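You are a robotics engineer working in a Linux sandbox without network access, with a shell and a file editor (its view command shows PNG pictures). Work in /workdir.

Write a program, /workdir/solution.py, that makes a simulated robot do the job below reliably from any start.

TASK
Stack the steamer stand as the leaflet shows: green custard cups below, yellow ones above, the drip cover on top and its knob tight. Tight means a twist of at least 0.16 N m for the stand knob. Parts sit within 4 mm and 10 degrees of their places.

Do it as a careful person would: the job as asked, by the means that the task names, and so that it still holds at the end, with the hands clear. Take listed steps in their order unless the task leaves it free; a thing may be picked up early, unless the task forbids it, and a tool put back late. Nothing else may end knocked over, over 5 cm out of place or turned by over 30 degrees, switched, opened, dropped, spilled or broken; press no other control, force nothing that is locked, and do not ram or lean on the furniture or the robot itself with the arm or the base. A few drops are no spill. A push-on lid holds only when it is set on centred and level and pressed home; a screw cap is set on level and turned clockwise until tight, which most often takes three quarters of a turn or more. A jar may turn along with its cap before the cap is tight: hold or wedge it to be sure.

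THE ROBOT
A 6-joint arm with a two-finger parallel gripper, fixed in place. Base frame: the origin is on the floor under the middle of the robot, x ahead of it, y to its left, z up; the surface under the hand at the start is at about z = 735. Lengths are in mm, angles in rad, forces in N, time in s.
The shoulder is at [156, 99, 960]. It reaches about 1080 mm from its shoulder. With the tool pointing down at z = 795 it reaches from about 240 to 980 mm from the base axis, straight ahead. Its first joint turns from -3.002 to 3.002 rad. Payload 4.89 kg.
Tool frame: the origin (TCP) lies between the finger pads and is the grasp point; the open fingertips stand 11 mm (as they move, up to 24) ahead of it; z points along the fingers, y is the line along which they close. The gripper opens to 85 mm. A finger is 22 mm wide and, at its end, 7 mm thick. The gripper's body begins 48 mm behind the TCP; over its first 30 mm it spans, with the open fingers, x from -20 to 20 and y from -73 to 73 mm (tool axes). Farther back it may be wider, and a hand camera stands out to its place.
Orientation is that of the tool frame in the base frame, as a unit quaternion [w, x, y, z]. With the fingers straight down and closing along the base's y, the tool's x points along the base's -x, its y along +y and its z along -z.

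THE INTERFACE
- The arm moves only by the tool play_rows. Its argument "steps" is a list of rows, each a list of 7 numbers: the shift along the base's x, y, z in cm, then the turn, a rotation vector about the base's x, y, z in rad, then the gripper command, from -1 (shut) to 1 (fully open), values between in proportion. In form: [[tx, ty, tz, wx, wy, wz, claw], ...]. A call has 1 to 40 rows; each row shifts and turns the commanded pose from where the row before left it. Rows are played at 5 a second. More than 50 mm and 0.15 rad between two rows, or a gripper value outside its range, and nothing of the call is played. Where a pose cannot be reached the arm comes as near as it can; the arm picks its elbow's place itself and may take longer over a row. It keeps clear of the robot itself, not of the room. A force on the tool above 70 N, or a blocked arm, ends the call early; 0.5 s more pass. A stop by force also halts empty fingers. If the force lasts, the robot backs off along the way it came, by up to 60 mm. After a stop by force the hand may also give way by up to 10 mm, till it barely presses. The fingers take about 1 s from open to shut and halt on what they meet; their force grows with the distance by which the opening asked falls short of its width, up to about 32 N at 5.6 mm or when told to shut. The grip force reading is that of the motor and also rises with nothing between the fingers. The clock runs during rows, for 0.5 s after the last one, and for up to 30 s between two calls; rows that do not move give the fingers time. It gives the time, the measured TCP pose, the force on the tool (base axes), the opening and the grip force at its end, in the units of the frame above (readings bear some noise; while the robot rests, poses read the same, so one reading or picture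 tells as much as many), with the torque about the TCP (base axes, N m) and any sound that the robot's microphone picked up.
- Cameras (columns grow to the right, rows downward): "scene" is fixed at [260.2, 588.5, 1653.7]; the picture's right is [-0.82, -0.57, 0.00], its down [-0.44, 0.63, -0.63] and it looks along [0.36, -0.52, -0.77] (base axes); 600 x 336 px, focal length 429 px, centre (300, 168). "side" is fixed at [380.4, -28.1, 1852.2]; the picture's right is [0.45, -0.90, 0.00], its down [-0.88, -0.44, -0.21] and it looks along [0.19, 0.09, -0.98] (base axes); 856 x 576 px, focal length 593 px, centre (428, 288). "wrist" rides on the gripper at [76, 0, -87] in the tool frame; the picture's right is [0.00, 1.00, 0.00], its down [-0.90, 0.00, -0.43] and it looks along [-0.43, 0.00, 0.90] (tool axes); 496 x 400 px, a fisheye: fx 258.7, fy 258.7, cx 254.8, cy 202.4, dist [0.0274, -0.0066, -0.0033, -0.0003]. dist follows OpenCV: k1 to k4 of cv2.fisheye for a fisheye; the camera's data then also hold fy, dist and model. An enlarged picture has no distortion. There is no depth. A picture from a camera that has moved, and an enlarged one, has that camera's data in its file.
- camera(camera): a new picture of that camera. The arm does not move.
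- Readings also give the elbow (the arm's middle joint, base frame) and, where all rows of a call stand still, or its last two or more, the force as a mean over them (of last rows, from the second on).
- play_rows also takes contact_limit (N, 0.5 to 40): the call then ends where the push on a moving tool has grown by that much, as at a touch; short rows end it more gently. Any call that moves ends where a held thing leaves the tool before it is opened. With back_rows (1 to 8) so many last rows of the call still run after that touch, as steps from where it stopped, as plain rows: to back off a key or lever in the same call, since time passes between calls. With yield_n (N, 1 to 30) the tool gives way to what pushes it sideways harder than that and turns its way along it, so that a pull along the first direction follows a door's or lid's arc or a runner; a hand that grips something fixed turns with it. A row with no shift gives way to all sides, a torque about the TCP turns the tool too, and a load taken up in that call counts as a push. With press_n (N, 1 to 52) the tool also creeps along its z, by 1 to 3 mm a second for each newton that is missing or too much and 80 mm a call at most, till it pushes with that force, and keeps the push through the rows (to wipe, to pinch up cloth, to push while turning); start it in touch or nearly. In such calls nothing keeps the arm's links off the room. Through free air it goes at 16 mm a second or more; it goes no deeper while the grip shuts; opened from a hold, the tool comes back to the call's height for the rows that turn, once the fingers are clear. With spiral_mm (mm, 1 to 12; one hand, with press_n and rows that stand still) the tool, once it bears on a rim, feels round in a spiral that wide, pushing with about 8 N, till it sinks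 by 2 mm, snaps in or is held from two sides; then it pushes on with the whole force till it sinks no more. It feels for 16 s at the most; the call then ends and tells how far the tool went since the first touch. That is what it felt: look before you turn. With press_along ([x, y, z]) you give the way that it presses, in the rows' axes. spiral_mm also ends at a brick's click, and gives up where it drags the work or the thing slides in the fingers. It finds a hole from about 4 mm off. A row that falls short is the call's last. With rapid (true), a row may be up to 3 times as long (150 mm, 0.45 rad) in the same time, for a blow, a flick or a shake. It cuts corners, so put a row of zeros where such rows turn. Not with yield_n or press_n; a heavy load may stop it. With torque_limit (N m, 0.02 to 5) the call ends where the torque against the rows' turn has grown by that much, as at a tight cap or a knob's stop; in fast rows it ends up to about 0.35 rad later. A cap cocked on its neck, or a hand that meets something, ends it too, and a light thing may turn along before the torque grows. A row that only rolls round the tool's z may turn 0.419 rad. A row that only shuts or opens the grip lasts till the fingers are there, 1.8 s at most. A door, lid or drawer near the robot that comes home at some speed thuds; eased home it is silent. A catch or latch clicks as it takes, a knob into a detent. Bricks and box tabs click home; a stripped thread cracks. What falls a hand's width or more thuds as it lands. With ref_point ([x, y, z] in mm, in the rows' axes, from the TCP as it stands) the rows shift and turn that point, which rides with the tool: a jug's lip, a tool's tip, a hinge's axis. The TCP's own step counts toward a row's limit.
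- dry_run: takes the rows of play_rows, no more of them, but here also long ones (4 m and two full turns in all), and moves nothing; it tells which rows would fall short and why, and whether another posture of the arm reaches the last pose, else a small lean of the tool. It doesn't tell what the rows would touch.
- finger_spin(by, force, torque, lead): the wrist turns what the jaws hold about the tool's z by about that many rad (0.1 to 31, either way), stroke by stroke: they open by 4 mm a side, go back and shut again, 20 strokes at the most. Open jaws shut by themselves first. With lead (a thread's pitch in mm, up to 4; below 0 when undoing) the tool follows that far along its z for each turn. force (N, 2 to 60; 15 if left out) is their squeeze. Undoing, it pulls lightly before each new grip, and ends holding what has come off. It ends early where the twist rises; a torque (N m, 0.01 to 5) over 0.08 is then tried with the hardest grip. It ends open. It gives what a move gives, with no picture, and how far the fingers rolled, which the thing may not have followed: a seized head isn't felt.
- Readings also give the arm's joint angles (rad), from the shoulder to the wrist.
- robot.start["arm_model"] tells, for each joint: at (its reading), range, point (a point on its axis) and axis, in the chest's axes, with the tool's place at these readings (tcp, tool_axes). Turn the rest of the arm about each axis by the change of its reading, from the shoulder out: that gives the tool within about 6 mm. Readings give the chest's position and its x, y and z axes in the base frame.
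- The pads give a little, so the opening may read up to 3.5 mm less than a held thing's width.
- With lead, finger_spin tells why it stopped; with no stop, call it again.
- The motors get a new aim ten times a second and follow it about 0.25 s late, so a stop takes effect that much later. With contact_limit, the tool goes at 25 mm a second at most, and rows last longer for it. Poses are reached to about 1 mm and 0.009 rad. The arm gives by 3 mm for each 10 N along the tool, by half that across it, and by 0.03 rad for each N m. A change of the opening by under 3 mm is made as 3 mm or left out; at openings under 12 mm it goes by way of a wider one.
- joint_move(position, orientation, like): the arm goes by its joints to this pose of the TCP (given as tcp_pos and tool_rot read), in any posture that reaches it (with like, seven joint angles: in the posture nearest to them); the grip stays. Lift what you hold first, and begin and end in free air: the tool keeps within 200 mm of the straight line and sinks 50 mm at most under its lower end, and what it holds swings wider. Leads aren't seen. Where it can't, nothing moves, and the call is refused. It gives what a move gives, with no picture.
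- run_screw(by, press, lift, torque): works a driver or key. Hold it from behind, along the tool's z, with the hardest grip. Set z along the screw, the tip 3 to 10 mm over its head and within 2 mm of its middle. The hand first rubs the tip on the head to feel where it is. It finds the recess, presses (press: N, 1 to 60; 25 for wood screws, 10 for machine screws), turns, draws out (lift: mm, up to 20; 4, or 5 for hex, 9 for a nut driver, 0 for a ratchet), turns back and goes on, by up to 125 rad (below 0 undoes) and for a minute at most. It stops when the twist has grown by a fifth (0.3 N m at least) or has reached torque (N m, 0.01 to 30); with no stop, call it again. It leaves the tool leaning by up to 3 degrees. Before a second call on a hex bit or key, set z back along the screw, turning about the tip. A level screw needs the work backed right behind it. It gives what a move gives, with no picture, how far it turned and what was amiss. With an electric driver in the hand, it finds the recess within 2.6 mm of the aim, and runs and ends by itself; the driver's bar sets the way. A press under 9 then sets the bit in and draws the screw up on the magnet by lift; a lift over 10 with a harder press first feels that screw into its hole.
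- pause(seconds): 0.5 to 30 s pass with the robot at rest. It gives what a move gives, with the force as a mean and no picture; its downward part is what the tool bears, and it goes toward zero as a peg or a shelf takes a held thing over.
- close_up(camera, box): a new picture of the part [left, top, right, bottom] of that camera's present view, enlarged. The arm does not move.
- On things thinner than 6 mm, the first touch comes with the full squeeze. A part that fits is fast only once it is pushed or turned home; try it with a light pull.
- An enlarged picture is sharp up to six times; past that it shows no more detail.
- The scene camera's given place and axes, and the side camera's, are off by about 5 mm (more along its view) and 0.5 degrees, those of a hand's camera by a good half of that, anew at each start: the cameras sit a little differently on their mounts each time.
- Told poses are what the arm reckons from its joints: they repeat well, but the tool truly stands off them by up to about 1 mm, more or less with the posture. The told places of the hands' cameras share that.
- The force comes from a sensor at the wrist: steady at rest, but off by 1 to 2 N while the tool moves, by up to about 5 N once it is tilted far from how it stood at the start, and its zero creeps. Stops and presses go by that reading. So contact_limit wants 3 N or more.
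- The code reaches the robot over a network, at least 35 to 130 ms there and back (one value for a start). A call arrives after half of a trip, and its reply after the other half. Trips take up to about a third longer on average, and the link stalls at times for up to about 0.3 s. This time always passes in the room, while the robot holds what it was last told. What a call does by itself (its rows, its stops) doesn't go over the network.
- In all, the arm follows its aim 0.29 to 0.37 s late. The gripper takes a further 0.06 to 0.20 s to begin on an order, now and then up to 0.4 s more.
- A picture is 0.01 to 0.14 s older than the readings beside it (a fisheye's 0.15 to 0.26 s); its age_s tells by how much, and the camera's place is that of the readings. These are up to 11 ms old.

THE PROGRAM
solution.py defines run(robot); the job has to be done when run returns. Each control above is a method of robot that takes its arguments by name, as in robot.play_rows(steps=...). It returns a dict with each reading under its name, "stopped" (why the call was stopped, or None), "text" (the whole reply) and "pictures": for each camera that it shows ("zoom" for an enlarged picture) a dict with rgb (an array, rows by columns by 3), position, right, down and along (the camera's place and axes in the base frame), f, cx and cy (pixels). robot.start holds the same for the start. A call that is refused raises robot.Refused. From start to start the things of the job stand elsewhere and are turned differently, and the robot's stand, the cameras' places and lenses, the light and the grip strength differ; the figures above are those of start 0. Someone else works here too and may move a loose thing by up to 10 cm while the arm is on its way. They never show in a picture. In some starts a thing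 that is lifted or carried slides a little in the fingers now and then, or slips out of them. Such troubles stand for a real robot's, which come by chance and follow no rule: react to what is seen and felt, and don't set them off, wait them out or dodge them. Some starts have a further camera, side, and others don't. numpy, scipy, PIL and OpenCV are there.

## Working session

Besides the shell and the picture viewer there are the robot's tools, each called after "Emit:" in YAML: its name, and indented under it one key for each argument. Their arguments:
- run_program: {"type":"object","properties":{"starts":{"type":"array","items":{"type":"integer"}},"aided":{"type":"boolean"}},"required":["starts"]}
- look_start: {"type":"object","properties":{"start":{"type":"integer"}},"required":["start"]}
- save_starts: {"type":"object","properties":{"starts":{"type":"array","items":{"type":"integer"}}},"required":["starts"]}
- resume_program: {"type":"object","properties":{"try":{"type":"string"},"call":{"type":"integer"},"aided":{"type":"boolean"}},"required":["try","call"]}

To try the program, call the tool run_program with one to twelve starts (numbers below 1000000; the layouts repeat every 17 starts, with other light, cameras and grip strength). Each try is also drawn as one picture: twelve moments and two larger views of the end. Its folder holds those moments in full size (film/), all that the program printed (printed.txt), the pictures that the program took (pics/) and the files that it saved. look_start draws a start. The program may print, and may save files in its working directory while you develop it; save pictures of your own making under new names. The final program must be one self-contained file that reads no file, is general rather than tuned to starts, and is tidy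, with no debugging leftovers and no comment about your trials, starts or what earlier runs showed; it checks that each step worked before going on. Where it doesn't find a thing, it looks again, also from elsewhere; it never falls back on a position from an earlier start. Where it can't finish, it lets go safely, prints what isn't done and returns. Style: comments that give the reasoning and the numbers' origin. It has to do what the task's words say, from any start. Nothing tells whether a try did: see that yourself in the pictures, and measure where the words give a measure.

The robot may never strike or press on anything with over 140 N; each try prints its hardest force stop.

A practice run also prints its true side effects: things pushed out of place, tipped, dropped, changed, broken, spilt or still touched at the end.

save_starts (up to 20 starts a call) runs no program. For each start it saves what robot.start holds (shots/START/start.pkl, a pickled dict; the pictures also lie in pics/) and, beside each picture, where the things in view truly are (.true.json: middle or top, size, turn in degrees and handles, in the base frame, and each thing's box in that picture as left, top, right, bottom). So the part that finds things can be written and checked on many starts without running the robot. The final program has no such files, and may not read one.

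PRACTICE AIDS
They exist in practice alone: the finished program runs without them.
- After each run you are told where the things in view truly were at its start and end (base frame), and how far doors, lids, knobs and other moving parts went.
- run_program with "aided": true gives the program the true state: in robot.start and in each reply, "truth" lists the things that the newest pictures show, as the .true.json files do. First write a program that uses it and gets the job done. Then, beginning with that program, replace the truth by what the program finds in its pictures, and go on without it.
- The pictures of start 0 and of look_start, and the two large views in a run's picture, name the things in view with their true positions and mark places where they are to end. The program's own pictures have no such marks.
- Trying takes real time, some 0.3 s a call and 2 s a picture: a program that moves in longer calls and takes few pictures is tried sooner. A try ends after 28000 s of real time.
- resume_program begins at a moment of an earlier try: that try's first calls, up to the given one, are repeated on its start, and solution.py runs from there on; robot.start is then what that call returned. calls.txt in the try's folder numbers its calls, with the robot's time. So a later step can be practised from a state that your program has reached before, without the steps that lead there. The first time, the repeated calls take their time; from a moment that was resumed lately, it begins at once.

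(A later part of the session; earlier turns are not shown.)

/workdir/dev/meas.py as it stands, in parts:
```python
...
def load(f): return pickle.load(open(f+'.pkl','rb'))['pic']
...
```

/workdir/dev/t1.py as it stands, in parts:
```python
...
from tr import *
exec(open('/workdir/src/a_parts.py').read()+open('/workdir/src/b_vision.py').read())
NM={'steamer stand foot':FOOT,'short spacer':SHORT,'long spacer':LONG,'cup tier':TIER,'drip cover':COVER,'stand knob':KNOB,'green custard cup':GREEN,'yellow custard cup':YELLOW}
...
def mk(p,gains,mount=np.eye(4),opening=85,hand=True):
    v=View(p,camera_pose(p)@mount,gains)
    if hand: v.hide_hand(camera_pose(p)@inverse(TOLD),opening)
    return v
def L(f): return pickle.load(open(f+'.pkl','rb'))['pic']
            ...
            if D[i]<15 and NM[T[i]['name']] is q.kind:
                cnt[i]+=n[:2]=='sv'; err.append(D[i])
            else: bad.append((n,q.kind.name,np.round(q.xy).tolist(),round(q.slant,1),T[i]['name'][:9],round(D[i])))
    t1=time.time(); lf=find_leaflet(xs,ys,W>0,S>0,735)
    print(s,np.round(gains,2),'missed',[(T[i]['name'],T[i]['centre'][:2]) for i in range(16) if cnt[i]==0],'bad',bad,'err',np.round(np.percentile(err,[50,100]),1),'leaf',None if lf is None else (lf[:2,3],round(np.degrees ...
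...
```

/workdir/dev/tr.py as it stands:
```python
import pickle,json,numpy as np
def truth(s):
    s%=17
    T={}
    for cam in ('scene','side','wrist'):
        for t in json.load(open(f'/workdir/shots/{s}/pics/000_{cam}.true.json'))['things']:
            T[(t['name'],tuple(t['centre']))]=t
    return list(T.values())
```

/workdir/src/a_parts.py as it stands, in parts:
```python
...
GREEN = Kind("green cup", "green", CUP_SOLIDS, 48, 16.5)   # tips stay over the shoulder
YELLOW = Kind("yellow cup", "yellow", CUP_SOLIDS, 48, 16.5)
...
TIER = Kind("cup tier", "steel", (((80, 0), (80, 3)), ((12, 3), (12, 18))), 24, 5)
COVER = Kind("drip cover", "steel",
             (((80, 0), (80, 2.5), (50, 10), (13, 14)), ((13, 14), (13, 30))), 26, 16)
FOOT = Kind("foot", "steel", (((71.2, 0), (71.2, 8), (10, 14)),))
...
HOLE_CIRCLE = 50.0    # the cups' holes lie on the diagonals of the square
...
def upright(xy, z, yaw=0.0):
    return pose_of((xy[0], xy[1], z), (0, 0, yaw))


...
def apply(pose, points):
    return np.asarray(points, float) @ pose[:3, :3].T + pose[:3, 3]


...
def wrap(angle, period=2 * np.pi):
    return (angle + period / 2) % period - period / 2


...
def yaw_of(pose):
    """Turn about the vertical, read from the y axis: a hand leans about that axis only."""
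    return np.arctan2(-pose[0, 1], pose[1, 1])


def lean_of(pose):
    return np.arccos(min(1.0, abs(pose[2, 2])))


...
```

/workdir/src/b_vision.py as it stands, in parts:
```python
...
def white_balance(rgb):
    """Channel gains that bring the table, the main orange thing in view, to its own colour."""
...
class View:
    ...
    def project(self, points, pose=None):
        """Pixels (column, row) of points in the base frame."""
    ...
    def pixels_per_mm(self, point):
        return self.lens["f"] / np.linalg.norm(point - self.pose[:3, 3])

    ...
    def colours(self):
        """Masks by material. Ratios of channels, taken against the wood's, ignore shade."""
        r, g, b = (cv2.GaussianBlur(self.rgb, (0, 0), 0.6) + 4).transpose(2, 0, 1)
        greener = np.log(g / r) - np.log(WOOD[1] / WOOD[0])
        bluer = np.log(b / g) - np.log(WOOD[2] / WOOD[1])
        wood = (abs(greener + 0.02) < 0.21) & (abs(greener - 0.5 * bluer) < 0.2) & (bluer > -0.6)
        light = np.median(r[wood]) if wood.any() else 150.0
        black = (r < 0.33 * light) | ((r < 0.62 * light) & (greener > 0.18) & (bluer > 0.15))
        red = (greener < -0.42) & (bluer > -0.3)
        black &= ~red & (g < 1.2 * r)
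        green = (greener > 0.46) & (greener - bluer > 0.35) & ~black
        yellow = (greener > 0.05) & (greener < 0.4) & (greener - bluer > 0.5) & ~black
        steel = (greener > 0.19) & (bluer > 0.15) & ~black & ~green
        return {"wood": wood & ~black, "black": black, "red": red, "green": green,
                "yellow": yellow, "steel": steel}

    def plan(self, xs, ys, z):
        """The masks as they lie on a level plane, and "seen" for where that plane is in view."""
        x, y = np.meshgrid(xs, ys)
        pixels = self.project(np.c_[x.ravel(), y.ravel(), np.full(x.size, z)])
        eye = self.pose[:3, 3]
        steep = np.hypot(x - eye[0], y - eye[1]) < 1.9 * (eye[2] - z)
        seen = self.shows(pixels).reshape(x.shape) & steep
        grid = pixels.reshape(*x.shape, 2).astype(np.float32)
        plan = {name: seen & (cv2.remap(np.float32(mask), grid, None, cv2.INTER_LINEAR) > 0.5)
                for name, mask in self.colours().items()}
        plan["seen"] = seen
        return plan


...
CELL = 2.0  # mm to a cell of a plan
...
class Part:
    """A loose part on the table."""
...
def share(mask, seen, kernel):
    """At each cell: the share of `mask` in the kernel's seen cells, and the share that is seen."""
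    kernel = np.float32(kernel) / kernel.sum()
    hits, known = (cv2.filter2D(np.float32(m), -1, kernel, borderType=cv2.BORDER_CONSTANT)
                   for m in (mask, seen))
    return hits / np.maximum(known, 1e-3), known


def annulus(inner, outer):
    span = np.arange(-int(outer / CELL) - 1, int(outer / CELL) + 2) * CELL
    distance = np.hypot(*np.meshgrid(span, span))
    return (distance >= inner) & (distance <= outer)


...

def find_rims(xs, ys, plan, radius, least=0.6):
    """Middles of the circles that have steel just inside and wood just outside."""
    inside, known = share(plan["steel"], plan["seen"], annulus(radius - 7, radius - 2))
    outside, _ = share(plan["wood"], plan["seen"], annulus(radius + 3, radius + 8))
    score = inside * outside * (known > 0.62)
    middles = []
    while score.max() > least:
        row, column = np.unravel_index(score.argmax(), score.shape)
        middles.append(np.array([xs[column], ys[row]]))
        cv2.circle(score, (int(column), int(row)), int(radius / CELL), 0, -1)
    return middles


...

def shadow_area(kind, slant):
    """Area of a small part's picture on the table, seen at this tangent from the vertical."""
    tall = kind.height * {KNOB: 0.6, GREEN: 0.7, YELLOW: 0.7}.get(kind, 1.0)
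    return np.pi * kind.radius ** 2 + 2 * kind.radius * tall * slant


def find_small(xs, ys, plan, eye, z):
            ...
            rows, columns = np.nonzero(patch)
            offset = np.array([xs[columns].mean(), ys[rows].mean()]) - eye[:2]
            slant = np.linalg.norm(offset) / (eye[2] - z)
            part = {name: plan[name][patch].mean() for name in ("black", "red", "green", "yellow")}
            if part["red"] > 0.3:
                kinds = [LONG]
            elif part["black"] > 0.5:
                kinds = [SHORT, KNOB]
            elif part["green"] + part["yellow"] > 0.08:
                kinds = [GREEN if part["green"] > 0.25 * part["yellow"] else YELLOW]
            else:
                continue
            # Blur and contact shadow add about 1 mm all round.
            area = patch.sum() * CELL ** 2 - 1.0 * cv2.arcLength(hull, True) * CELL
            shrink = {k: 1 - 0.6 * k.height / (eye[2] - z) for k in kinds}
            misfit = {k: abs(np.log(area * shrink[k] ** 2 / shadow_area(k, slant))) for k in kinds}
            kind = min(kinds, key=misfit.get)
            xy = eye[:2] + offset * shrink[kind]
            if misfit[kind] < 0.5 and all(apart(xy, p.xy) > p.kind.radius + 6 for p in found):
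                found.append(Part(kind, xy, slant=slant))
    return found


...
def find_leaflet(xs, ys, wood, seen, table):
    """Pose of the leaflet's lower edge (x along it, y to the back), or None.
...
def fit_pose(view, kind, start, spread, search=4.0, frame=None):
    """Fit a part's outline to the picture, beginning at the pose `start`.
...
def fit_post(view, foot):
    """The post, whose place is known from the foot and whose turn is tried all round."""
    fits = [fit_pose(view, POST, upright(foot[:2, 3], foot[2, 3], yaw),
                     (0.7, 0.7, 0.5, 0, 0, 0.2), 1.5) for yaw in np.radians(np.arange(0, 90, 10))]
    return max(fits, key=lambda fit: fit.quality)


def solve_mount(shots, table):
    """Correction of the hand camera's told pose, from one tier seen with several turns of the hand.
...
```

View /workdir/v/m.png

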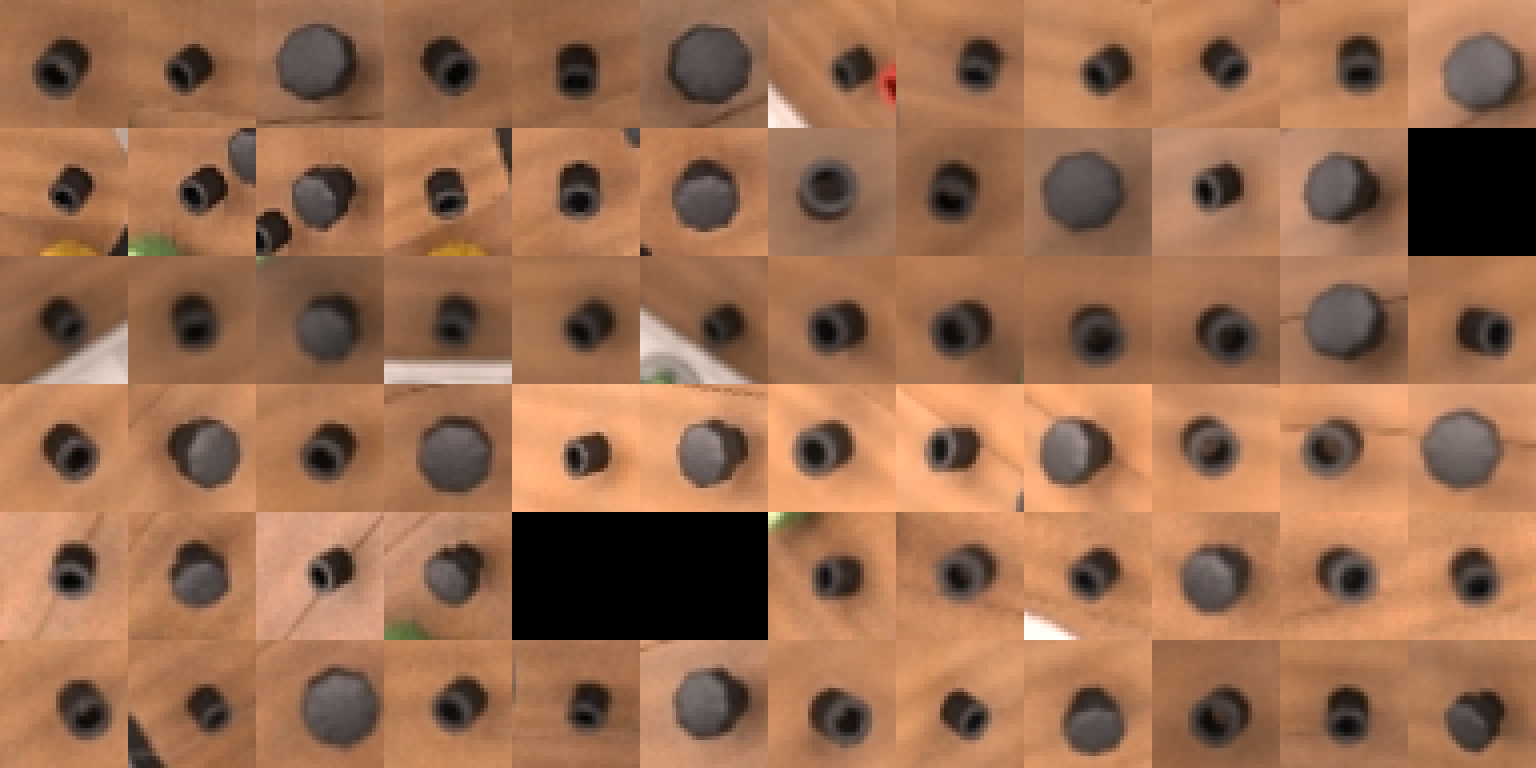

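```bash
cd /workdir && python3 - <<'E'
import re
s=open('src/b_vision.py').read()
old=s[s.index("        light = np.median(r[wood])"):s.index("    def plan(self")]
new='''        wood &= r > 0.4 * np.median(r[wood]) if wood.any() else False
        near_sum, near_count = (cv2.blur(np.float32(m), (51, 51)) for m in (r * wood, wood))
        light = (near_sum + 1.5) / (near_count + 0.01)  # of the wood nearby, else 150
        red = (greener < -0.42) & (bluer > -0.3)
        tinted = (greener - bluer > 0.25) & (greener > 0.05) & (r > 0.25 * light)
        black = (r < np.where(greener > 0.18, 0.7, 0.55) * light) & ~red & ~tinted
        return {"wood": wood & ~black & ~tinted, "black": black, "red": red,
                "green": tinted & (greener > 0.39), "yellow": tinted & (greener <= 0.39),
                "steel": (greener > 0.19) & (bluer > 0.15) & ~black & ~tinted}

'''
s=s.replace(old,new)
old=s[s.index("def find_rims("):s.index("def shadow_area")]
new='''def rim_score(plan, radius):
    """At each cell: how well a circle round it has steel just inside and wood just outside."""
    inside, known = share(plan["steel"], plan["seen"], annulus(radius - 6, radius - 1))
    outside, _ = share(plan["wood"], plan["seen"], annulus(radius + 2, radius + 7))
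    return inside * outside * (known > 0.7)


def find_discs(xs, ys, plan):
    """The foot, the cover and the tiers. The foot is smaller; a tier shows wood in its holes."""
    scores = np.array([rim_score(plan, FOOT.radius), rim_score(plan, TIER.radius)])
    x, y = np.meshgrid(xs, ys)
    found = []
    while scores.max() > 0.62:
        large, row, column = np.unravel_index(scores.argmax(), scores.shape)
        xy = np.array([xs[column], ys[row]])
        distance = np.hypot(x - xy[0], y - xy[1])
        scores[:, distance < 100] = 0
        band = plan["seen"] & (abs(distance - HOLE_CIRCLE) < 12)
        holes = band & ~plan["steel"]
        if holes.sum() < 0.25 * band.sum():
            found.append(Part(COVER if large else FOOT, xy))
        elif large:
            # Four holes make a fourth harmonic round the hub; its phase is their turn.
            phase = np.angle(np.exp(4j * np.arctan2(y[holes] - xy[1], x[holes] - xy[0])).sum())
            found.append(Part(TIER, xy, phase / 4 + np.pi / 4))
    return found


'''
s=s.replace(old,new)
s=s.replace('''            elif part["green"] + part["yellow"] > 0.08:
                kinds = [GREEN if part["green"] > 0.25 * part["yellow"] else YELLOW]''','''            elif part["green"] + part["yellow"] > 0.1:
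                kinds = [GREEN if part["green"] > 0.03 else YELLOW]''')
s=s.replace('''            # Blur and contact shadow add about 1 mm all round.
            area = patch.sum() * CELL ** 2 - 1.0 * cv2.arcLength(hull, True) * CELL
''','''            area = patch.sum() * CELL ** 2
''')
s=s.replace('''found.append(Part(kind, xy, slant=slant))''','''found.append(Part(kind, xy, slant=slant)); found[-1].ratio=area * shrink[kind] ** 2 / shadow_area(kind, slant)''')
open('src/b_vision.py','w').write(s)
s=open('dev/t1.py').read()
s=s.replace("cnt[i]+=n[:2]=='sv'; err.append(D[i])","cnt[i]+=n[:2]=='sv'; err.append(D[i]); RAT.setdefault(q.kind.name,[]).append(getattr(q,'ratio',1))").replace("  ims=[]\n","  ims=[]; RAT={}\n").replace("lf=find_leaflet(xs,ys,W>0,S>0,735)","lf=None")
s+="  for k,v in RAT.items(): print(k,len(v),np.round(np.percentile(v,[0,5,50,95,100]),2))\n"
open('dev/t1.py','w').write(s)
E
cd dev && python3 t1.py
```

```text
1 [1.07 1.   1.03] missed [('yellow custard cup', [450.0, 880.0]), ('drip cover', [826.0, 412.0])] bad [] err [2.6 9.9] leaf None 1.3 0.0
10 [1.1  1.   0.96] missed [('yellow custard cup', [965.0, 358.0])] bad [] err [3.2 9.6] leaf None 1.5 0.0
11 [1.02 1.   1.05] missed [('cup tier', [425.0, 53.0]), ('green custard cup', [861.0, 223.0]), ('stand knob', [550.0, -538.0])] bad [('sv0', 'short spacer', [553.0, -537.0], np.float64(0.7), 'stand kno', 3), ('sv1', 'short spacer', [555.0, -528.0], np.float64(1.2), 'stand kno', 11), ('sv2', 'short spacer', [849.0, -110.0], np.float64(1.2), 'short spa', 15), ('yc_f', 'short spacer', [843.0, -109.0], np.float64(1.7), 'short spa', 19), ('dc_f', 'short spacer', [556.0, -532.0], np.float64(1.3), 'stand kno', 9)] err [ 3.4 13.4] leaf None 1.5 0.0
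12 [1.02 1.   1.04] missed [('short spacer', [711.0, 610.0]), ('long spacer', [929.0, 175.0])] bad [('sv1', 'short spacer', [618.0, 274.0], np.float64(0.3), 'stand kno', 4), ('sv2', 'foot', [966.0, 325.0], np.float64(1.6), 'drip cove', 25), ('sv2', 'short spacer', [79.0, 950.0], np.float64(1.4), 'green cus', 353), ('sv2', 'short spacer', [54.0, 922.0], np.float64(1.3), 'green cus', 354)] err [3.2 8.6] leaf None 1.3 0.0
13 [1.08 1.   1.02] missed [('short spacer', [659.0, -724.0])] bad [('sv0', 'short spacer', [533.0, -681.0], np.float64(0.9), 'stand kno', 2), ('sv2', 'foot', [665.0, -580.0], np.float64(1.4), 'drip cove', 22)] err [ 2.9 13. ] leaf None 1.4 0.0
15 [1.07 1.   1.  ] missed [('cup tier', [392.0, 104.0]), ('yellow custard cup', [848.0, -409.0])] bad [('sv0', 'yellow cup', [775.0, 46.0], np.float64(1.2), 'yellow cu', 16), ('sv1', 'green cup', [517.0, 389.0], np.float64(1.1), 'green cus', 16)] err [ 5.8 14.5] leaf None 1.5 0.0
16 [1.08 1.   1.03] missed [('green custard cup', [387.0, 895.0])] bad [('sv0', 'short spacer', [578.0, 609.0], np.float64(1.3), 'short spa', 17), ('ls_f', 'short spacer', [710.0, 337.0], np.float64(1.1), 'short spa', 16), ('yc_f', 'short spacer', [705.0, 333.0], np.float64(1.2), 'short spa', 17)] err [ 5.3 14.9] leaf None 1.5 0.0
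23 [1.06 1.   1.  ] missed [('yellow custard cup', [410.0, -95.0])] bad [] err [3.8 7.6] leaf None 1.5 0.0
24 [1.09 1.   1.01] missed [('yellow custard cup', [814.0, 446.0])] bad [] err [ 4.6 14. ] leaf None 1.5 0.0
4 [1.09 1.   1.01] missed [('yellow custard cup', [348.0, 962.0]), ('yellow custard cup', [877.0, 465.0])] bad [('sv1', 'yellow cup', [322.0, 460.0], np.float64(0.2), 'green cus', 2)] err [ 4.4 11. ] leaf None 1.6 0.0
5 [1.13 1.   0.97] missed [('green custard cup', [352.0, 960.0]), ('yellow custard cup', [342.0, 823.0]), ('stand knob', [587.0, 391.0])] bad [('sv1', 'short spacer', [588.0, 390.0], np.float64(0.7), 'stand kno', 1), ('sv2', 'short spacer', [588.0, 393.0], np.float64(0.5), 'stand kno', 2)] err [3.  9.7] leaf None 1.5 0.0
8 [1.11 1.   1.  ] missed [] bad [] err [ 4.7 11.2] leaf None 1.6 0.0
cup tier 89 [1. 1. 1. 1. 1.]
foot 70 [1. 1. 1. 1. 1.]
green cup 185 [0.78 1.02 1.08 1.14 1.21]
long spacer 59 [0.77 1.04 1.13 1.22 1.26]
yellow cup 167 [0.77 0.91 1.   1.07 1.11]
short spacer 126 [0.68 0.72 0.8  0.86 1.14]
knob 57 [0.74 0.76 0.82 0.88 0.93]
drip cover 60 [1. 1. 1. 1. 1.]
```

View /workdir/v/m.png

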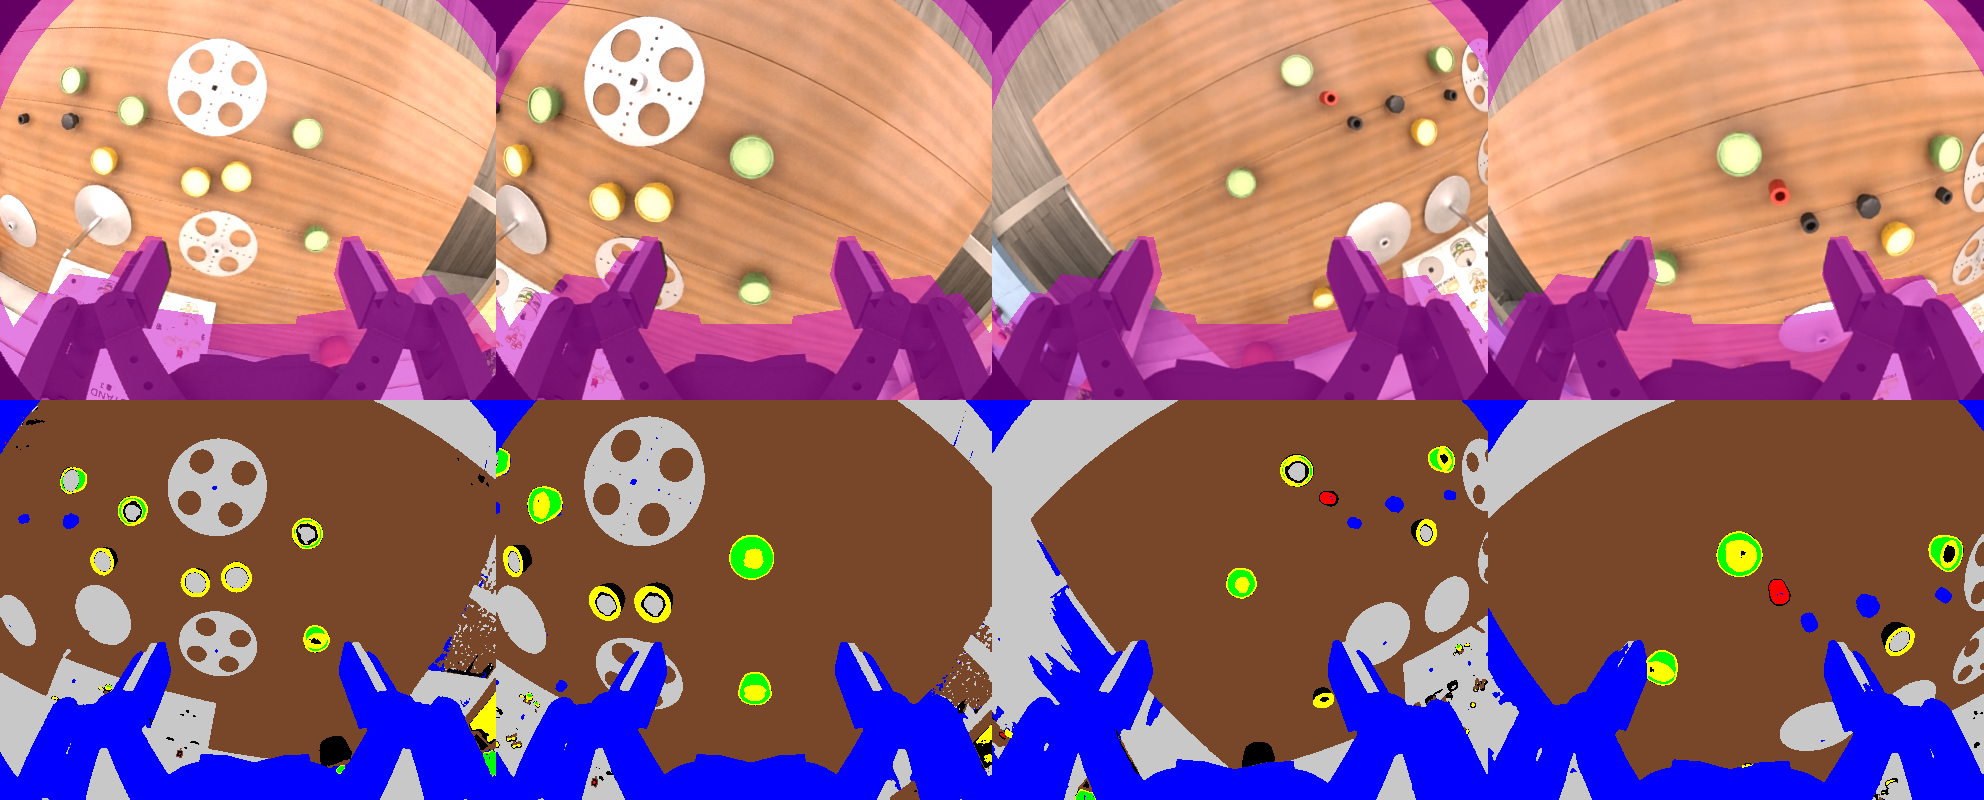

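```bash
cd /workdir && cat > dev/t3.py <<'E'
from t1 import *
def draw(v,fits,kind=None):
    o=v.rgb[...,::-1].clip(0,255).astype(np.uint8).copy(); o[v.hidden>0]=o[v.hidden>0]//2+np.uint8([60,0,60])
    for f in fits:
        for p in v.project(apply(f.pose,f.points)) if len(f.points) else []: cv2.circle(o,tuple(np.round(p*8).astype(int)),10,(255,0,0),-1,cv2.LINE_AA,3)
    return o
def calib(d):
    s=int(d.split('start')[1]); gains=white_balance(L(d+'/sv1')['rgb']); tr=pickle.load(open(d+'/truth.pkl','rb'))
    t=[t for t in tr if t['name']=='cup tier'][0]; shots=[]
    for i in range(4):
        v=mk(L(d+'/cal%d'%i),gains)
        f=fit_pose(v,TIER,upright(np.array(t['centre'][:2])+[2,-2],735,np.radians(t['yaw']+3)),(5,5,3,0.01,0.01,0.1),8)
        shots.append((v,f))
    m,e=solve_mount(shots,735)
    return s,gains,tr,shots,m,e
if __name__=='__main__':
  ims=[]
  for d in sorted(glob.glob('/workdir/runs/006_*')):
    t0=time.time(); s,gains,tr,shots,m,e=calib(d)
    print(s,'q',np.round([f.quality for v,f in shots],2),'mount',np.round(m[:3,3],2),np.round(np.degrees(Rotation.from_matrix(m[:3,:3]).as_rotvec()),2),'err %.3f'%e,'%.1fs'%(time.time()-t0))
    t=[t for t in tr if t['name']=='cup tier'][0]
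    for i in range(4):
        v=mk(L(d+'/cal%d'%i),gains,m); f=fit_pose(v,TIER,upright(t['centre'],735,np.radians(t['yaw'])),(3,3,3,0.01,0.01,0.1),3)
        print('    tier',np.round(f.pose[:3,3]-[*t['centre'][:2],735],2),'%.2f'%(np.degrees(yaw_of(f.pose))-t['yaw']),'lean %.2f'%np.degrees(lean_of(f.pose)),'%.2f'%f.quality,end=';')
    print()
    t=[t for t in tr if t['name'].startswith('steamer')][0]
    for i in range(3):
        v=mk(L(d+'/foot%d'%i),gains,m); f=fit_pose(v,FOOT,upright(np.array(t['centre'][:2])+[2,2],735),(5,5,.3,0,0,0),8)
        v2=mk(L(d+'/post%d'%i),gains,m); g=fit_post(v2,f.pose)
        print('    foot',np.round(f.pose[:3,3]-[*t['centre'][:2],735],2),'%.2f'%f.quality,'post',np.round(g.pose[:3,3]-f.pose[:3,3],1),'%.1f'%wrap(np.degrees(yaw_of(g.pose))-t['yaw'],90),'%.2f'%g.quality,end=';')
        if len(ims)<18: ims.append(cv2.resize(draw(v2,[g]),(330,330)))
    print()
  cv2.imwrite('/workdir/v/m.png',np.vstack([np.hstack(ims[i:i+6]) for i in (0,6,12)]))
E
cd dev && python3 t3.py
```

```text
1 q [0.95 0.94 0.94 0.95] mount [-2.13  0.24  1.5 ] [0.05 0.35 0.09] err 0.123 0.1s
    tier [-0.35  0.07  0.43] -0.07 lean 0.23 0.95;    tier [-0.28 -0.02 -0.45] -0.23 lean 0.05 0.94;    tier [-0.41 -0.   -0.38] -0.25 lean 0.20 0.94;    tier [-0.35 -0.05  0.02] -0.16 lean 0.11 0.95;
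    foot [-0.64  0.32  0.83] 0.97 post [-0.7 -0.4 -0.3] -0.4 0.90;    foot [-0.55 -0.16  0.57] 0.97 post [-0.1 -0.6 -0.2] -0.7 1.00;    foot [-0.83 -0.07  0.58] 0.97 post [ 0.6 -0.5 -0.2] -0.6 0.74;
10 q [0.96 0.95 0.95 0.96] mount [ 1.4   0.58 -5.93] [-0.22 -0.25 -0.02] err 0.135 0.1s
    tier [ 1.31  0.49 -0.02] -0.04 lean 0.09 0.95;    tier [ 1.04  0.41 -0.2 ] -0.16 lean 0.21 0.95;    tier [ 1.09  0.68 -0.21] -0.19 lean 0.11 0.95;    tier [ 1.16  0.51 -0.1 ] -0.10 lean 0.27 0.95;
    foot [1.04 0.45 1.08] 0.97 post [-1.  -0.5 -0.3] -0.6 0.98;    foot [1.34 0.75 0.87] 0.97 post [-0.6 -0.8 -0.3] -0.3 1.00;    foot [0.9  0.55 0.7 ] 0.98 post [ 0.1 -0.8 -0.1] -0.5 1.00;
11 q [0.94 0.94 0.94 0.95] mount [ 1.5   0.38 -6.83] [-0.04 -0.19 -0.19] err 0.163 0.1s
    tier [ 0.09  0.69 -0.08] 0.24 lean 0.13 0.94;    tier [ 0.21  0.6  -0.01] 0.15 lean 0.15 0.94;    tier [0.06 0.48 0.06] 0.23 lean 0.19 0.94;    tier [0.1  0.61 0.04] 0.25 lean 0.19 0.96;
    foot [0.47 0.39 0.65] 0.97 post [-0.5  0.7 -0.3] 0.3 1.00;    foot [0.37 0.49 0.68] 0.97 post [-0.9 -0.  -0.2] 0.9 1.00;    foot [0.41 0.51 0.64] 0.97 post [-0.6 -0.7 -0.3] 0.2 0.98;
12 q [0.95 0.94 0.95 0.94] mount [-1.74  0.12 -0.66] [ 0.    0.05 -0.21] err 0.130 0.1s
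    tier [-0.17  0.03 -0.18] 0.00 lean 0.04 0.95;    tier [-0.37  0.06 -0.16] -0.14 lean 0.06 0.94;    tier [-0.33  0.26 -0.18] -0.13 lean 0.03 0.95;    tier [-0.35  0.07  0.23] -0.07 lean 0.10 0.94;
    foot [-0.42  0.94  0.95] 0.97 post [-0.5 -0.4 -0.2] -0.2 0.97;    foot [-0.4   0.8   0.84] 0.97 post [-0.  -0.6 -0.2] -0.2 1.00;    foot [-0.43  0.67  0.71] 0.97 post [ 0.2 -0.4 -0.2] -0.1 0.94;
13 q [0.94 0.95 0.94 0.95] mount [-1.44  0.71 -2.98] [-0.32  0.03 -0.03] err 0.110 0.1s
    tier [0.85 0.27 0.01] -0.15 lean 0.12 0.94;    tier [ 0.82  0.25 -0.04] -0.26 lean 0.15 0.95;    tier [0.78 0.21 0.08] -0.28 lean 0.19 0.94;    tier [ 0.87  0.21 -0.22] -0.21 lean 0.20 0.95;
    foot [ 0.41 -0.12  0.52] 0.97 post [-0.5  0.8 -0.2] -0.4 1.00;    foot [ 0.21 -0.19  0.74] 0.97 post [-0.9  0.3 -0.2] -0.7 1.00;    foot [ 0.28 -0.05  0.8 ] 0.97 post [-0.8 -0.4 -0.3] -0.5 0.97;
15 q [0.95 0.95 0.95 0.95] mount [-3.29 -1.66  3.93] [-0.17 -0.36  0.05] err 0.140 0.1s
    tier [-1.49  0.18  0.41] -0.55 lean 0.28 0.95;    tier [-1.69  0.16 -0.23] -0.51 lean 0.11 0.95;    tier [-1.6   0.32 -0.15] -0.52 lean 0.23 0.94;    tier [-1.61  0.18 -0.01] -0.44 lean 0.07 0.95;
    foot [-0.75  0.06  0.47] 0.97 post [-0.4  0.1 -0.1] -0.1 0.94;    foot [-1.05  0.16  0.64] 0.97 post [-0.2 -0.4 -0.2] 0.2 1.00;    foot [-1.01  0.15  0.28] 0.97 post [ 0.3 -0.8 -0.3] -0.1 0.94;
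16 q [0.95 0.94 0.94 0.94] mount [-5.48  0.95 -5.06] [ 0.03 -0.1   0.15] err 0.140 0.2s
    tier [ 0.57 -0.19  0.02] -0.14 lean 0.32 0.95;    tier [ 0.77 -0.29  0.04] -0.25 lean 0.13 0.94;    tier [ 0.68 -0.36  0.05] -0.26 lean 0.22 0.94;    tier [ 0.7  -0.26 -0.1 ] -0.19 lean 0.16 0.94;
    foot [ 0.11 -0.29  1.18] 0.97 post [-0.2 -1.  -0.2] 0.2 1.00;    foot [ 0.05 -0.4   0.66] 0.97 post [ 0.5 -0.3 -0.2] -0.4 1.00;    foot [-0.49 -0.63  0.67] 0.96 post [ 1.1  0.6 -0.2] 0.1 0.95;
23 q [0.95 0.95 0.95 0.95] mount [ 1.27  0.24 -0.72] [-0.19  0.15  0.08] err 0.145 0.1s
    tier [-0.29 -0.33  0.18] 0.10 lean 0.13 0.95;    tier [-0.38 -0.25 -0.26] 0.01 lean 0.05 0.95;    tier [-0.24 -0.18 -0.04] 0.01 lean 0.18 0.94;    tier [-0.36 -0.26  0.12] 0.07 lean 0.04 0.95;
    foot [-0.36 -0.18  0.94] 0.98 post [-0.6  0.1 -0.2] -0.6 1.00;    foot [-0.11 -0.05  0.97] 0.97 post [-0.4 -0.4 -0.1] 0.0 0.98;    foot [-0.29 -0.09  0.84] 0.97 post [ 0.1 -0.5 -0.2] -0.5 1.00;
24 q [0.94 0.94 0.94 0.95] mount [-0.34 -1.25  3.95] [ 0.34 -0.25  0.08] err 0.144 0.1s
    tier [0.41 0.16 0.22] -0.60 lean 0.17 0.94;    tier [0.25 0.21 0.11] -0.69 lean 0.02 0.95;    tier [ 0.39  0.34 -0.06] -0.65 lean 0.20 0.94;    tier [0.35 0.2  0.1 ] -0.63 lean 0.01 0.95;
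    foot [ 0.78 -0.2   1.09] 0.97 post [-0.5 -0.4 -0.2] -1.1 0.97;    foot [ 0.83 -0.08  0.88] 0.97 post [-0.1 -0.3 -0.1] -0.8 1.00;    foot [ 0.7  -0.08  0.65] 0.97 post [ 0.  -0.1 -0. ] -1.1 0.97;
4 q [0.95 0.95 0.95 0.95] mount [1.13 1.93 4.64] [ 0.2   0.34 -0.06] err 0.135 0.1s
    tier [-0.42 -0.49 -0.01] 0.11 lean 0.06 0.95;    tier [-0.42 -0.28 -0.01] -0.07 lean 0.02 0.95;    tier [-0.28 -0.38  0.03] -0.05 lean 0.03 0.95;    tier [-0.4  -0.42  0.19] 0.02 lean 0.01 0.95;
    foot [0.05 0.71 0.96] 0.97 post [-0.5 -0.4 -0.3] -0.0 1.00;    foot [0.36 0.74 0.8 ] 0.97 post [-0.1 -0.4 -0.2] -0.0 1.00;    foot [0.03 0.57 0.9 ] 0.97 post [ 0.2 -0.1 -0.1] -0.1 1.00;
5 q [0.94 0.94 0.94 0.95] mount [ 0.74 -0.75  1.4 ] [-0.29  0.07 -0.37] err 0.188 0.1s
    tier [-0.48  0.29 -0.03] 0.12 lean 0.13 0.94;    tier [-0.29  0.03 -0.17] 0.01 lean 0.08 0.94;    tier [-0.59 -0.02  0.17] 0.02 lean 0.23 0.94;    tier [-0.47  0.09  0.09] 0.08 lean 0.14 0.94;
    foot [0.12 0.51 0.95] 0.97 post [-1.  -0.4 -0.4] 0.4 0.92;    foot [-0.29  0.48  1.12] 0.97 post [-0.  -0.9 -0.4] 0.6 1.00;    foot [-0.41  0.55  0.96] 0.97 post [ 0.6 -0.7 -0.4] 0.4 0.86;
8 q [0.95 0.95 0.94 0.95] mount [-3.13 -3.44  1.44] [-0.13  0.23  0.22] err 0.130 0.1s
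    tier [ 0.81  0.4  -0.22] -0.42 lean 0.32 0.96;    tier [ 0.92  0.37 -0.38] -0.45 lean 0.27 0.95;    tier [ 0.78  0.4  -0.05] -0.23 lean 0.21 0.94;    tier [0.8  0.36 0.15] -0.36 lean 0.37 0.95;
    foot [0.48 0.68 1.17] 0.97 post [-0.6 -1.3 -0.4] -0.0 0.78;    foot [0.35 0.44 1.  ] 0.96 post [ 0.3 -1.1 -0.4] -0.1 1.00;    foot [0.54 0.58 0.73] 0.97 post [ 0.8 -0.4 -0.3] -0.1 1.00;
```

View /workdir/v/m.png

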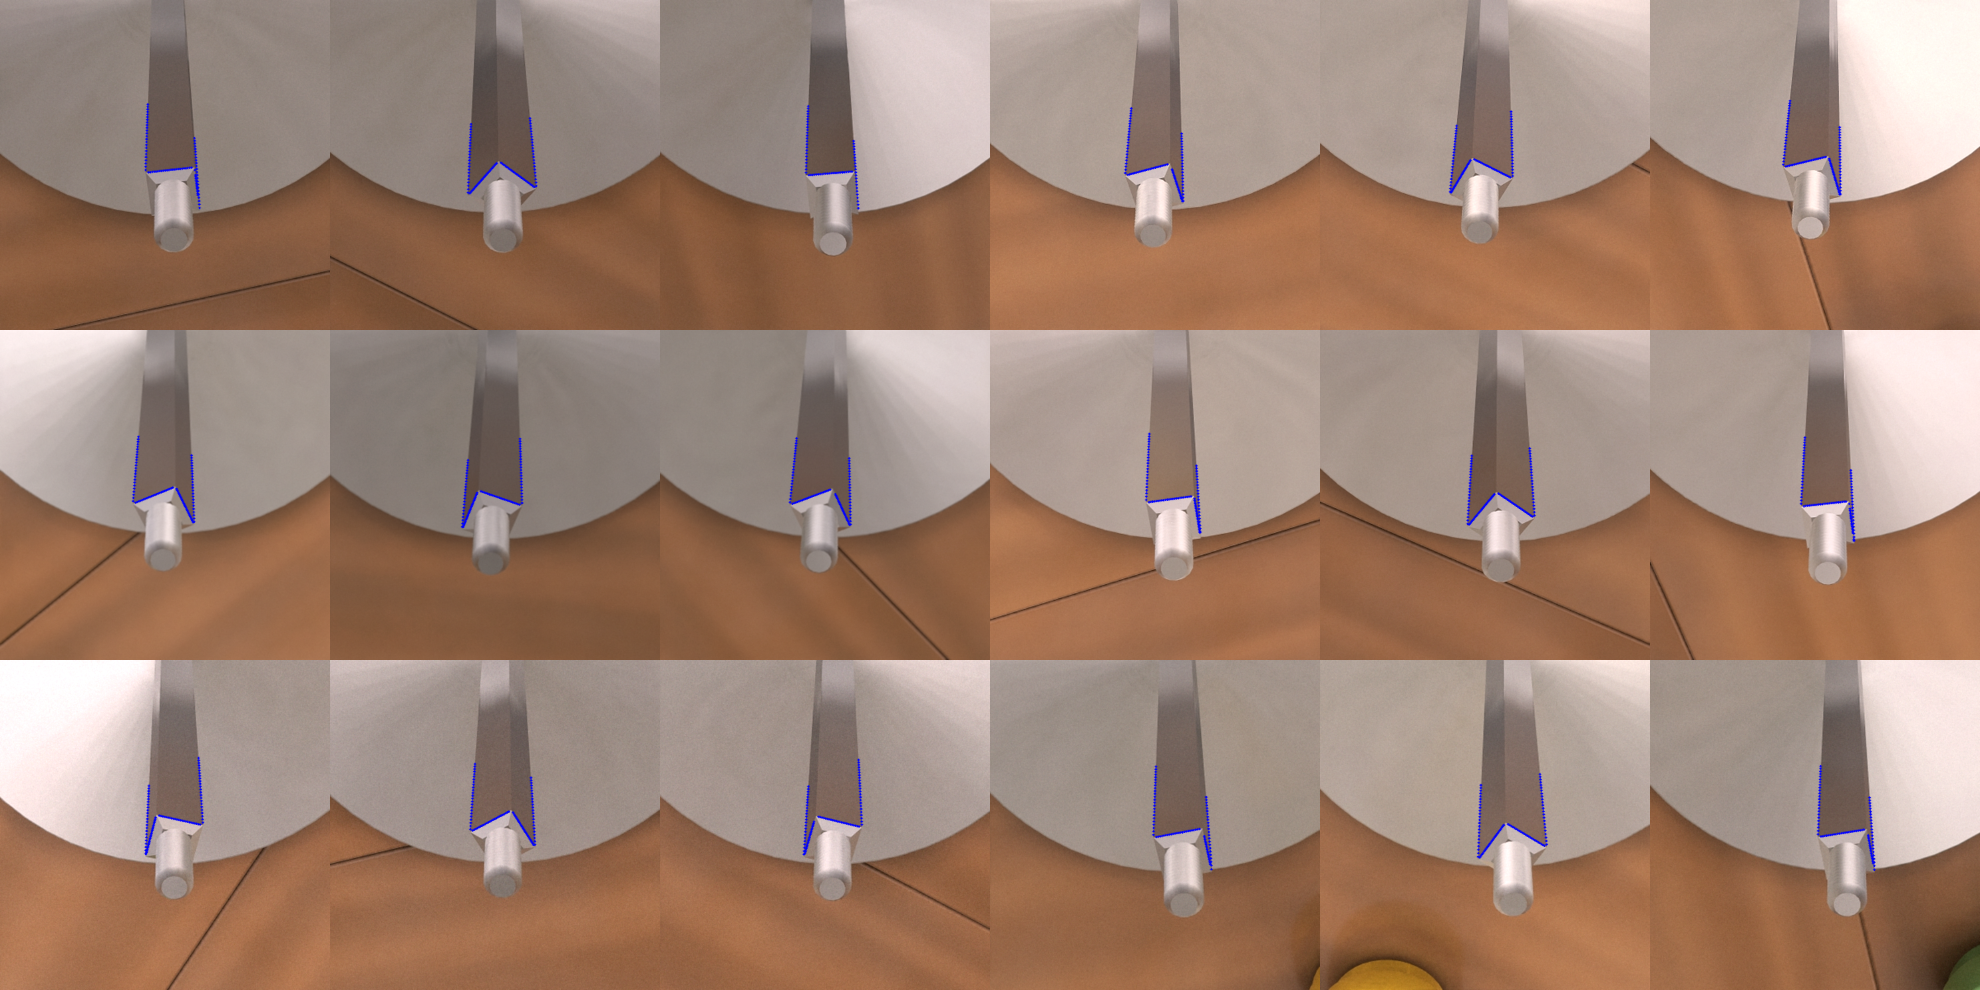

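```bash
cd /workdir && cat > dev/t4.py <<'E'
from t3 import *
# joint refinement of foot radius/rim height and the shoulder's height
D=[]
for d in sorted(glob.glob('/workdir/runs/006_*')):
    s,gains,tr,shots,m,e=calib(d); t=[t for t in tr if t['name'].startswith('steamer')][0]
    # tier residuals by circle
    v=mk(L(d+'/cal3'),gains,m); tt=[t for t in tr if t['name']=='cup tier'][0]; f=fit_pose(v,TIER,upright(tt['centre'],735,np.radians(tt['yaw'])),(3,3,3,0.01,0.01,0.1),3)
    miss=-((v.project(apply(f.pose,f.points))-f.edges)*f.normals).sum(1)/v.pixels_per_mm(f.pose[:3,3]); r=np.hypot(*f.points[:,:2].T); a=wrap(np.arctan2(f.points[:,1],f.points[:,0]),np.pi/2)
    big=(abs(a)>0.2)&(r<78)
    print(s,'rim %.2f holes %.2f small %.2f'%(miss[r>79].mean(),miss[big].mean(),miss[(r<78)&~big].mean()),end=' | ')
    F=[];P=[]
    for i in range(3):
        v=mk(L(d+'/foot%d'%i),gains,m); f=fit_pose(v,FOOT,upright(t['centre'],735),(5,5,.3,0,0,0),4); F.append((v,f))
        v2=mk(L(d+'/post%d'%i),gains,m); P.append((v2,fit_post(v2,f.pose)))
    yaw=yaw_of(P[1][1].pose)
    def res(x):
        o=[]
        for v,f in F:
            p=f.points*[x[2]/71.2,x[2]/71.2,0]+[x[0],x[1],735+x[3]]; o.append(((v.project(p)-f.edges)*f.normals).sum(1)/v.pixels_per_mm(p[0]))
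        for v,f in P:
            p=apply(upright(x[:2],735+x[4],yaw+x[6]+round((yaw_of(f.pose)-yaw)/np.pi*2)*np.pi/2),f.points*[x[5]/4,x[5]/4,1]); o.append(((v.project(p)-f.edges)*f.normals).sum(1)/v.pixels_per_mm(p[0]))
        return np.concatenate(o)
    r=least_squares(res,[*t['centre'][:2],71.2,8,0,4,0]); print('foot r %.2f rim %.2f shoulder %.2f half %.2f'%(r.x[2],r.x[3],r.x[4]+134.7,r.x[5]),'rms %.2f'%r.fun.std())
E
cd dev && python3 t4.py; cat > t5.py <<'E'
from t3 import *
ims=[]
for d in sorted(glob.glob('/workdir/runs/006_*')):
    s,gains,tr,shots,m,e=calib(d); print(s,end=' ')
    for n,tag in (('short spacer','ss'),('long spacer','ls'),('stand knob','kn'),('green custard cup','gc'),('yellow custard cup','yc'),('drip cover','dc')):
        try: v=mk(L(d+'/'+tag),gains,m)
        except FileNotFoundError: continue
        t=[t for t in tr if t['name']==n][0]
        f=fit_pose(v,NM[n],upright(np.array(t['centre'][:2])+[3,-3],735),(6,6,1,0,0,0),7)
        print(tag,np.round(f.pose[:3,3]-[*t['centre'][:2],735],1),'%.2f'%f.quality,end='; ')
        if s in(1,4,11,13): ims.append(cv2.resize(draw(v,[f]),(330,330)))
    print()
ims+=[ims[0]*0]*6
cv2.imwrite('/workdir/v/m.png',np.vstack([np.hstack(ims[i:i+6]) for i in (0,6,12,18)]))
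E
python3 t5.py
```

```text
1 rim 0.02 holes 0.06 small 0.08 | foot r 71.26 rim 8.53 shoulder 133.70 half 4.06 rms 0.19
10 rim 0.01 holes 0.02 small 0.05 | foot r 70.99 rim 9.84 shoulder 134.10 half 4.04 rms 0.16
11 rim 0.02 holes 0.17 small 0.19 | foot r 71.22 rim 8.68 shoulder 133.33 half 4.04 rms 0.09
12 rim 0.01 holes 0.05 small 0.07 | foot r 71.23 rim 8.85 shoulder 134.16 half 4.02 rms 0.10
13 rim 0.02 holes 0.07 small 0.09 | foot r 71.18 rim 8.87 shoulder 133.33 half 4.03 rms 0.09
15 rim 0.02 holes 0.09 small 0.09 | foot r 71.21 rim 8.51 shoulder 133.88 half 3.99 rms 0.16
16 rim 0.02 holes 0.12 small 0.12 | foot r 71.03 rim 9.68 shoulder 134.45 half 4.04 rms 0.27
23 rim 0.02 holes 0.11 small 0.12 | foot r 71.19 rim 9.09 shoulder 134.46 half 4.00 rms 0.16
24 rim 0.02 holes 0.10 small 0.11 | foot r 71.10 rim 9.36 shoulder 135.03 half 4.00 rms 0.09
4 rim 0.02 holes 0.09 small 0.09 | foot r 71.21 rim 8.97 shoulder 134.54 half 4.01 rms 0.14
5 rim 0.02 holes 0.13 small 0.14 | foot r 71.00 rim 9.94 shoulder 133.96 half 4.02 rms 0.10
8 rim 0.02 holes 0.07 small 0.09 | foot r 71.23 rim 9.01 shoulder 133.24 half 4.03 rms 0.18
1 ss [-0.5 -0.4  0.2] 1.00; kn [ 0.5  0.7 -3.8] 0.62; gc [-0.1  0.6 -0.3] 0.81; yc [ 0.6  0.2 -0.4] 0.99; 
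10 ss [ 0.6 -0.4  0.7] 0.98; ls [1.2 0.  0.5] 1.00; kn [ 1.9 -0.1 -3. ] 0.62; gc [ 1.5 -0.2  0.2] 0.89; yc [ 0.5  1.  -0.3] 1.00; dc [0.3 0.3 0.9] 0.90; 
11 ss [-0.8  0.3 -0.8] 0.98; ls [-0.4  0.3 -0.3] 1.00; kn [ 0.6  0.3 -3.8] 0.58; gc [-0.4  0.8 -0.8] 0.83; yc [ 0.2  0.4 -0.9] 1.00; dc [ 0.   0.5 -0.1] 0.92; 
12 ss [-0.2 -0.   0.1] 1.00; kn [ 0.7  0.9 -3.7] 0.66; gc [-0.3  0.5  0.1] 0.86; yc [ 0.3  0.3 -0.2] 0.99; 
13 ss [-0.1  0.6  0.5] 0.85; ls [-0.  -0.3  0.6] 1.00; kn [ 1.  -0.8 -3.2] 0.68; gc [0.9 0.8 0.2] 0.82; yc [ 0.5  0.1 -0.5] 1.00; 
15 ss [-1.1 -0.2  0.1] 1.00; ls [-1.1  0.6  0.1] 1.00; kn [ 0.6 -0.1 -3.5] 0.63; gc [-0.9  0.1 -0.1] 0.83; yc [-0.9 -0.3 -0.4] 0.99; dc [-1.5 -0.8  0.2] 0.99; 
16 ss [-0.  -0.7  0.5] 1.00; ls [ 0.3 -0.9  0.5] 1.00; kn [ 1.7 -1.1 -3.6] 0.57; gc [ 1.2 -0.8 -0.1] 0.88; yc [ 0.6 -0.7 -0.1] 1.00; dc [ 0.3 -0.6  0.9] 0.90; 
23 ss [-0.8 -0.1  0.2] 0.90; ls [-0.9  0.1  0.4] 1.00; kn [ 0.9 -1.3 -4. ] 0.65; gc [-0.1 -0.1 -0.1] 0.79; yc [ 0.5 -0.6 -0.5] 0.98; dc [-0.2  0.1  0.4] 0.94; 
24 ss [ 0.8 -0.3  0.2] 0.95; ls [0.1 0.1 0.2] 1.00; kn [ 1.7  0.7 -3.5] 0.70; gc [ 0.8  1.2 -0.1] 0.78; yc [ 1.2  0.3 -0.1] 1.00; dc [0.2 0.4 0.8] 0.99; 
4 ss [ 0.1 -0.5  0.1] 0.97; ls [-0.4  0.2  0.2] 1.00; kn [ 0.6  0.7 -2.6] 0.60; gc [-0.3 -0.  -0. ] 0.88; yc [ 0.7  0.8 -0.4] 0.99; dc [-0.2 -0.1 -0. ] 0.99; 
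5 ss [-1.  -0.  -0.1] 0.97; ls [-0.6 -0.5  0.2] 1.00; kn [ 1.   1.1 -3.3] 0.66; gc [ 0.  -0.3 -0.7] 0.90; yc [-0.4  0.3 -0.5] 1.00; 
8 ss [ 0.7 -0.4  0.4] 1.00; ls [ 0.4 -0.8  0.2] 1.00; kn [ 1.9  0.4 -3.5] 0.66; gc [ 0.4  0.5 -0.3] 0.90; yc [ 1.2  0.1 -0.6] 0.97; dc [ 0.1 -0.3  0.8] 0.87; 
```

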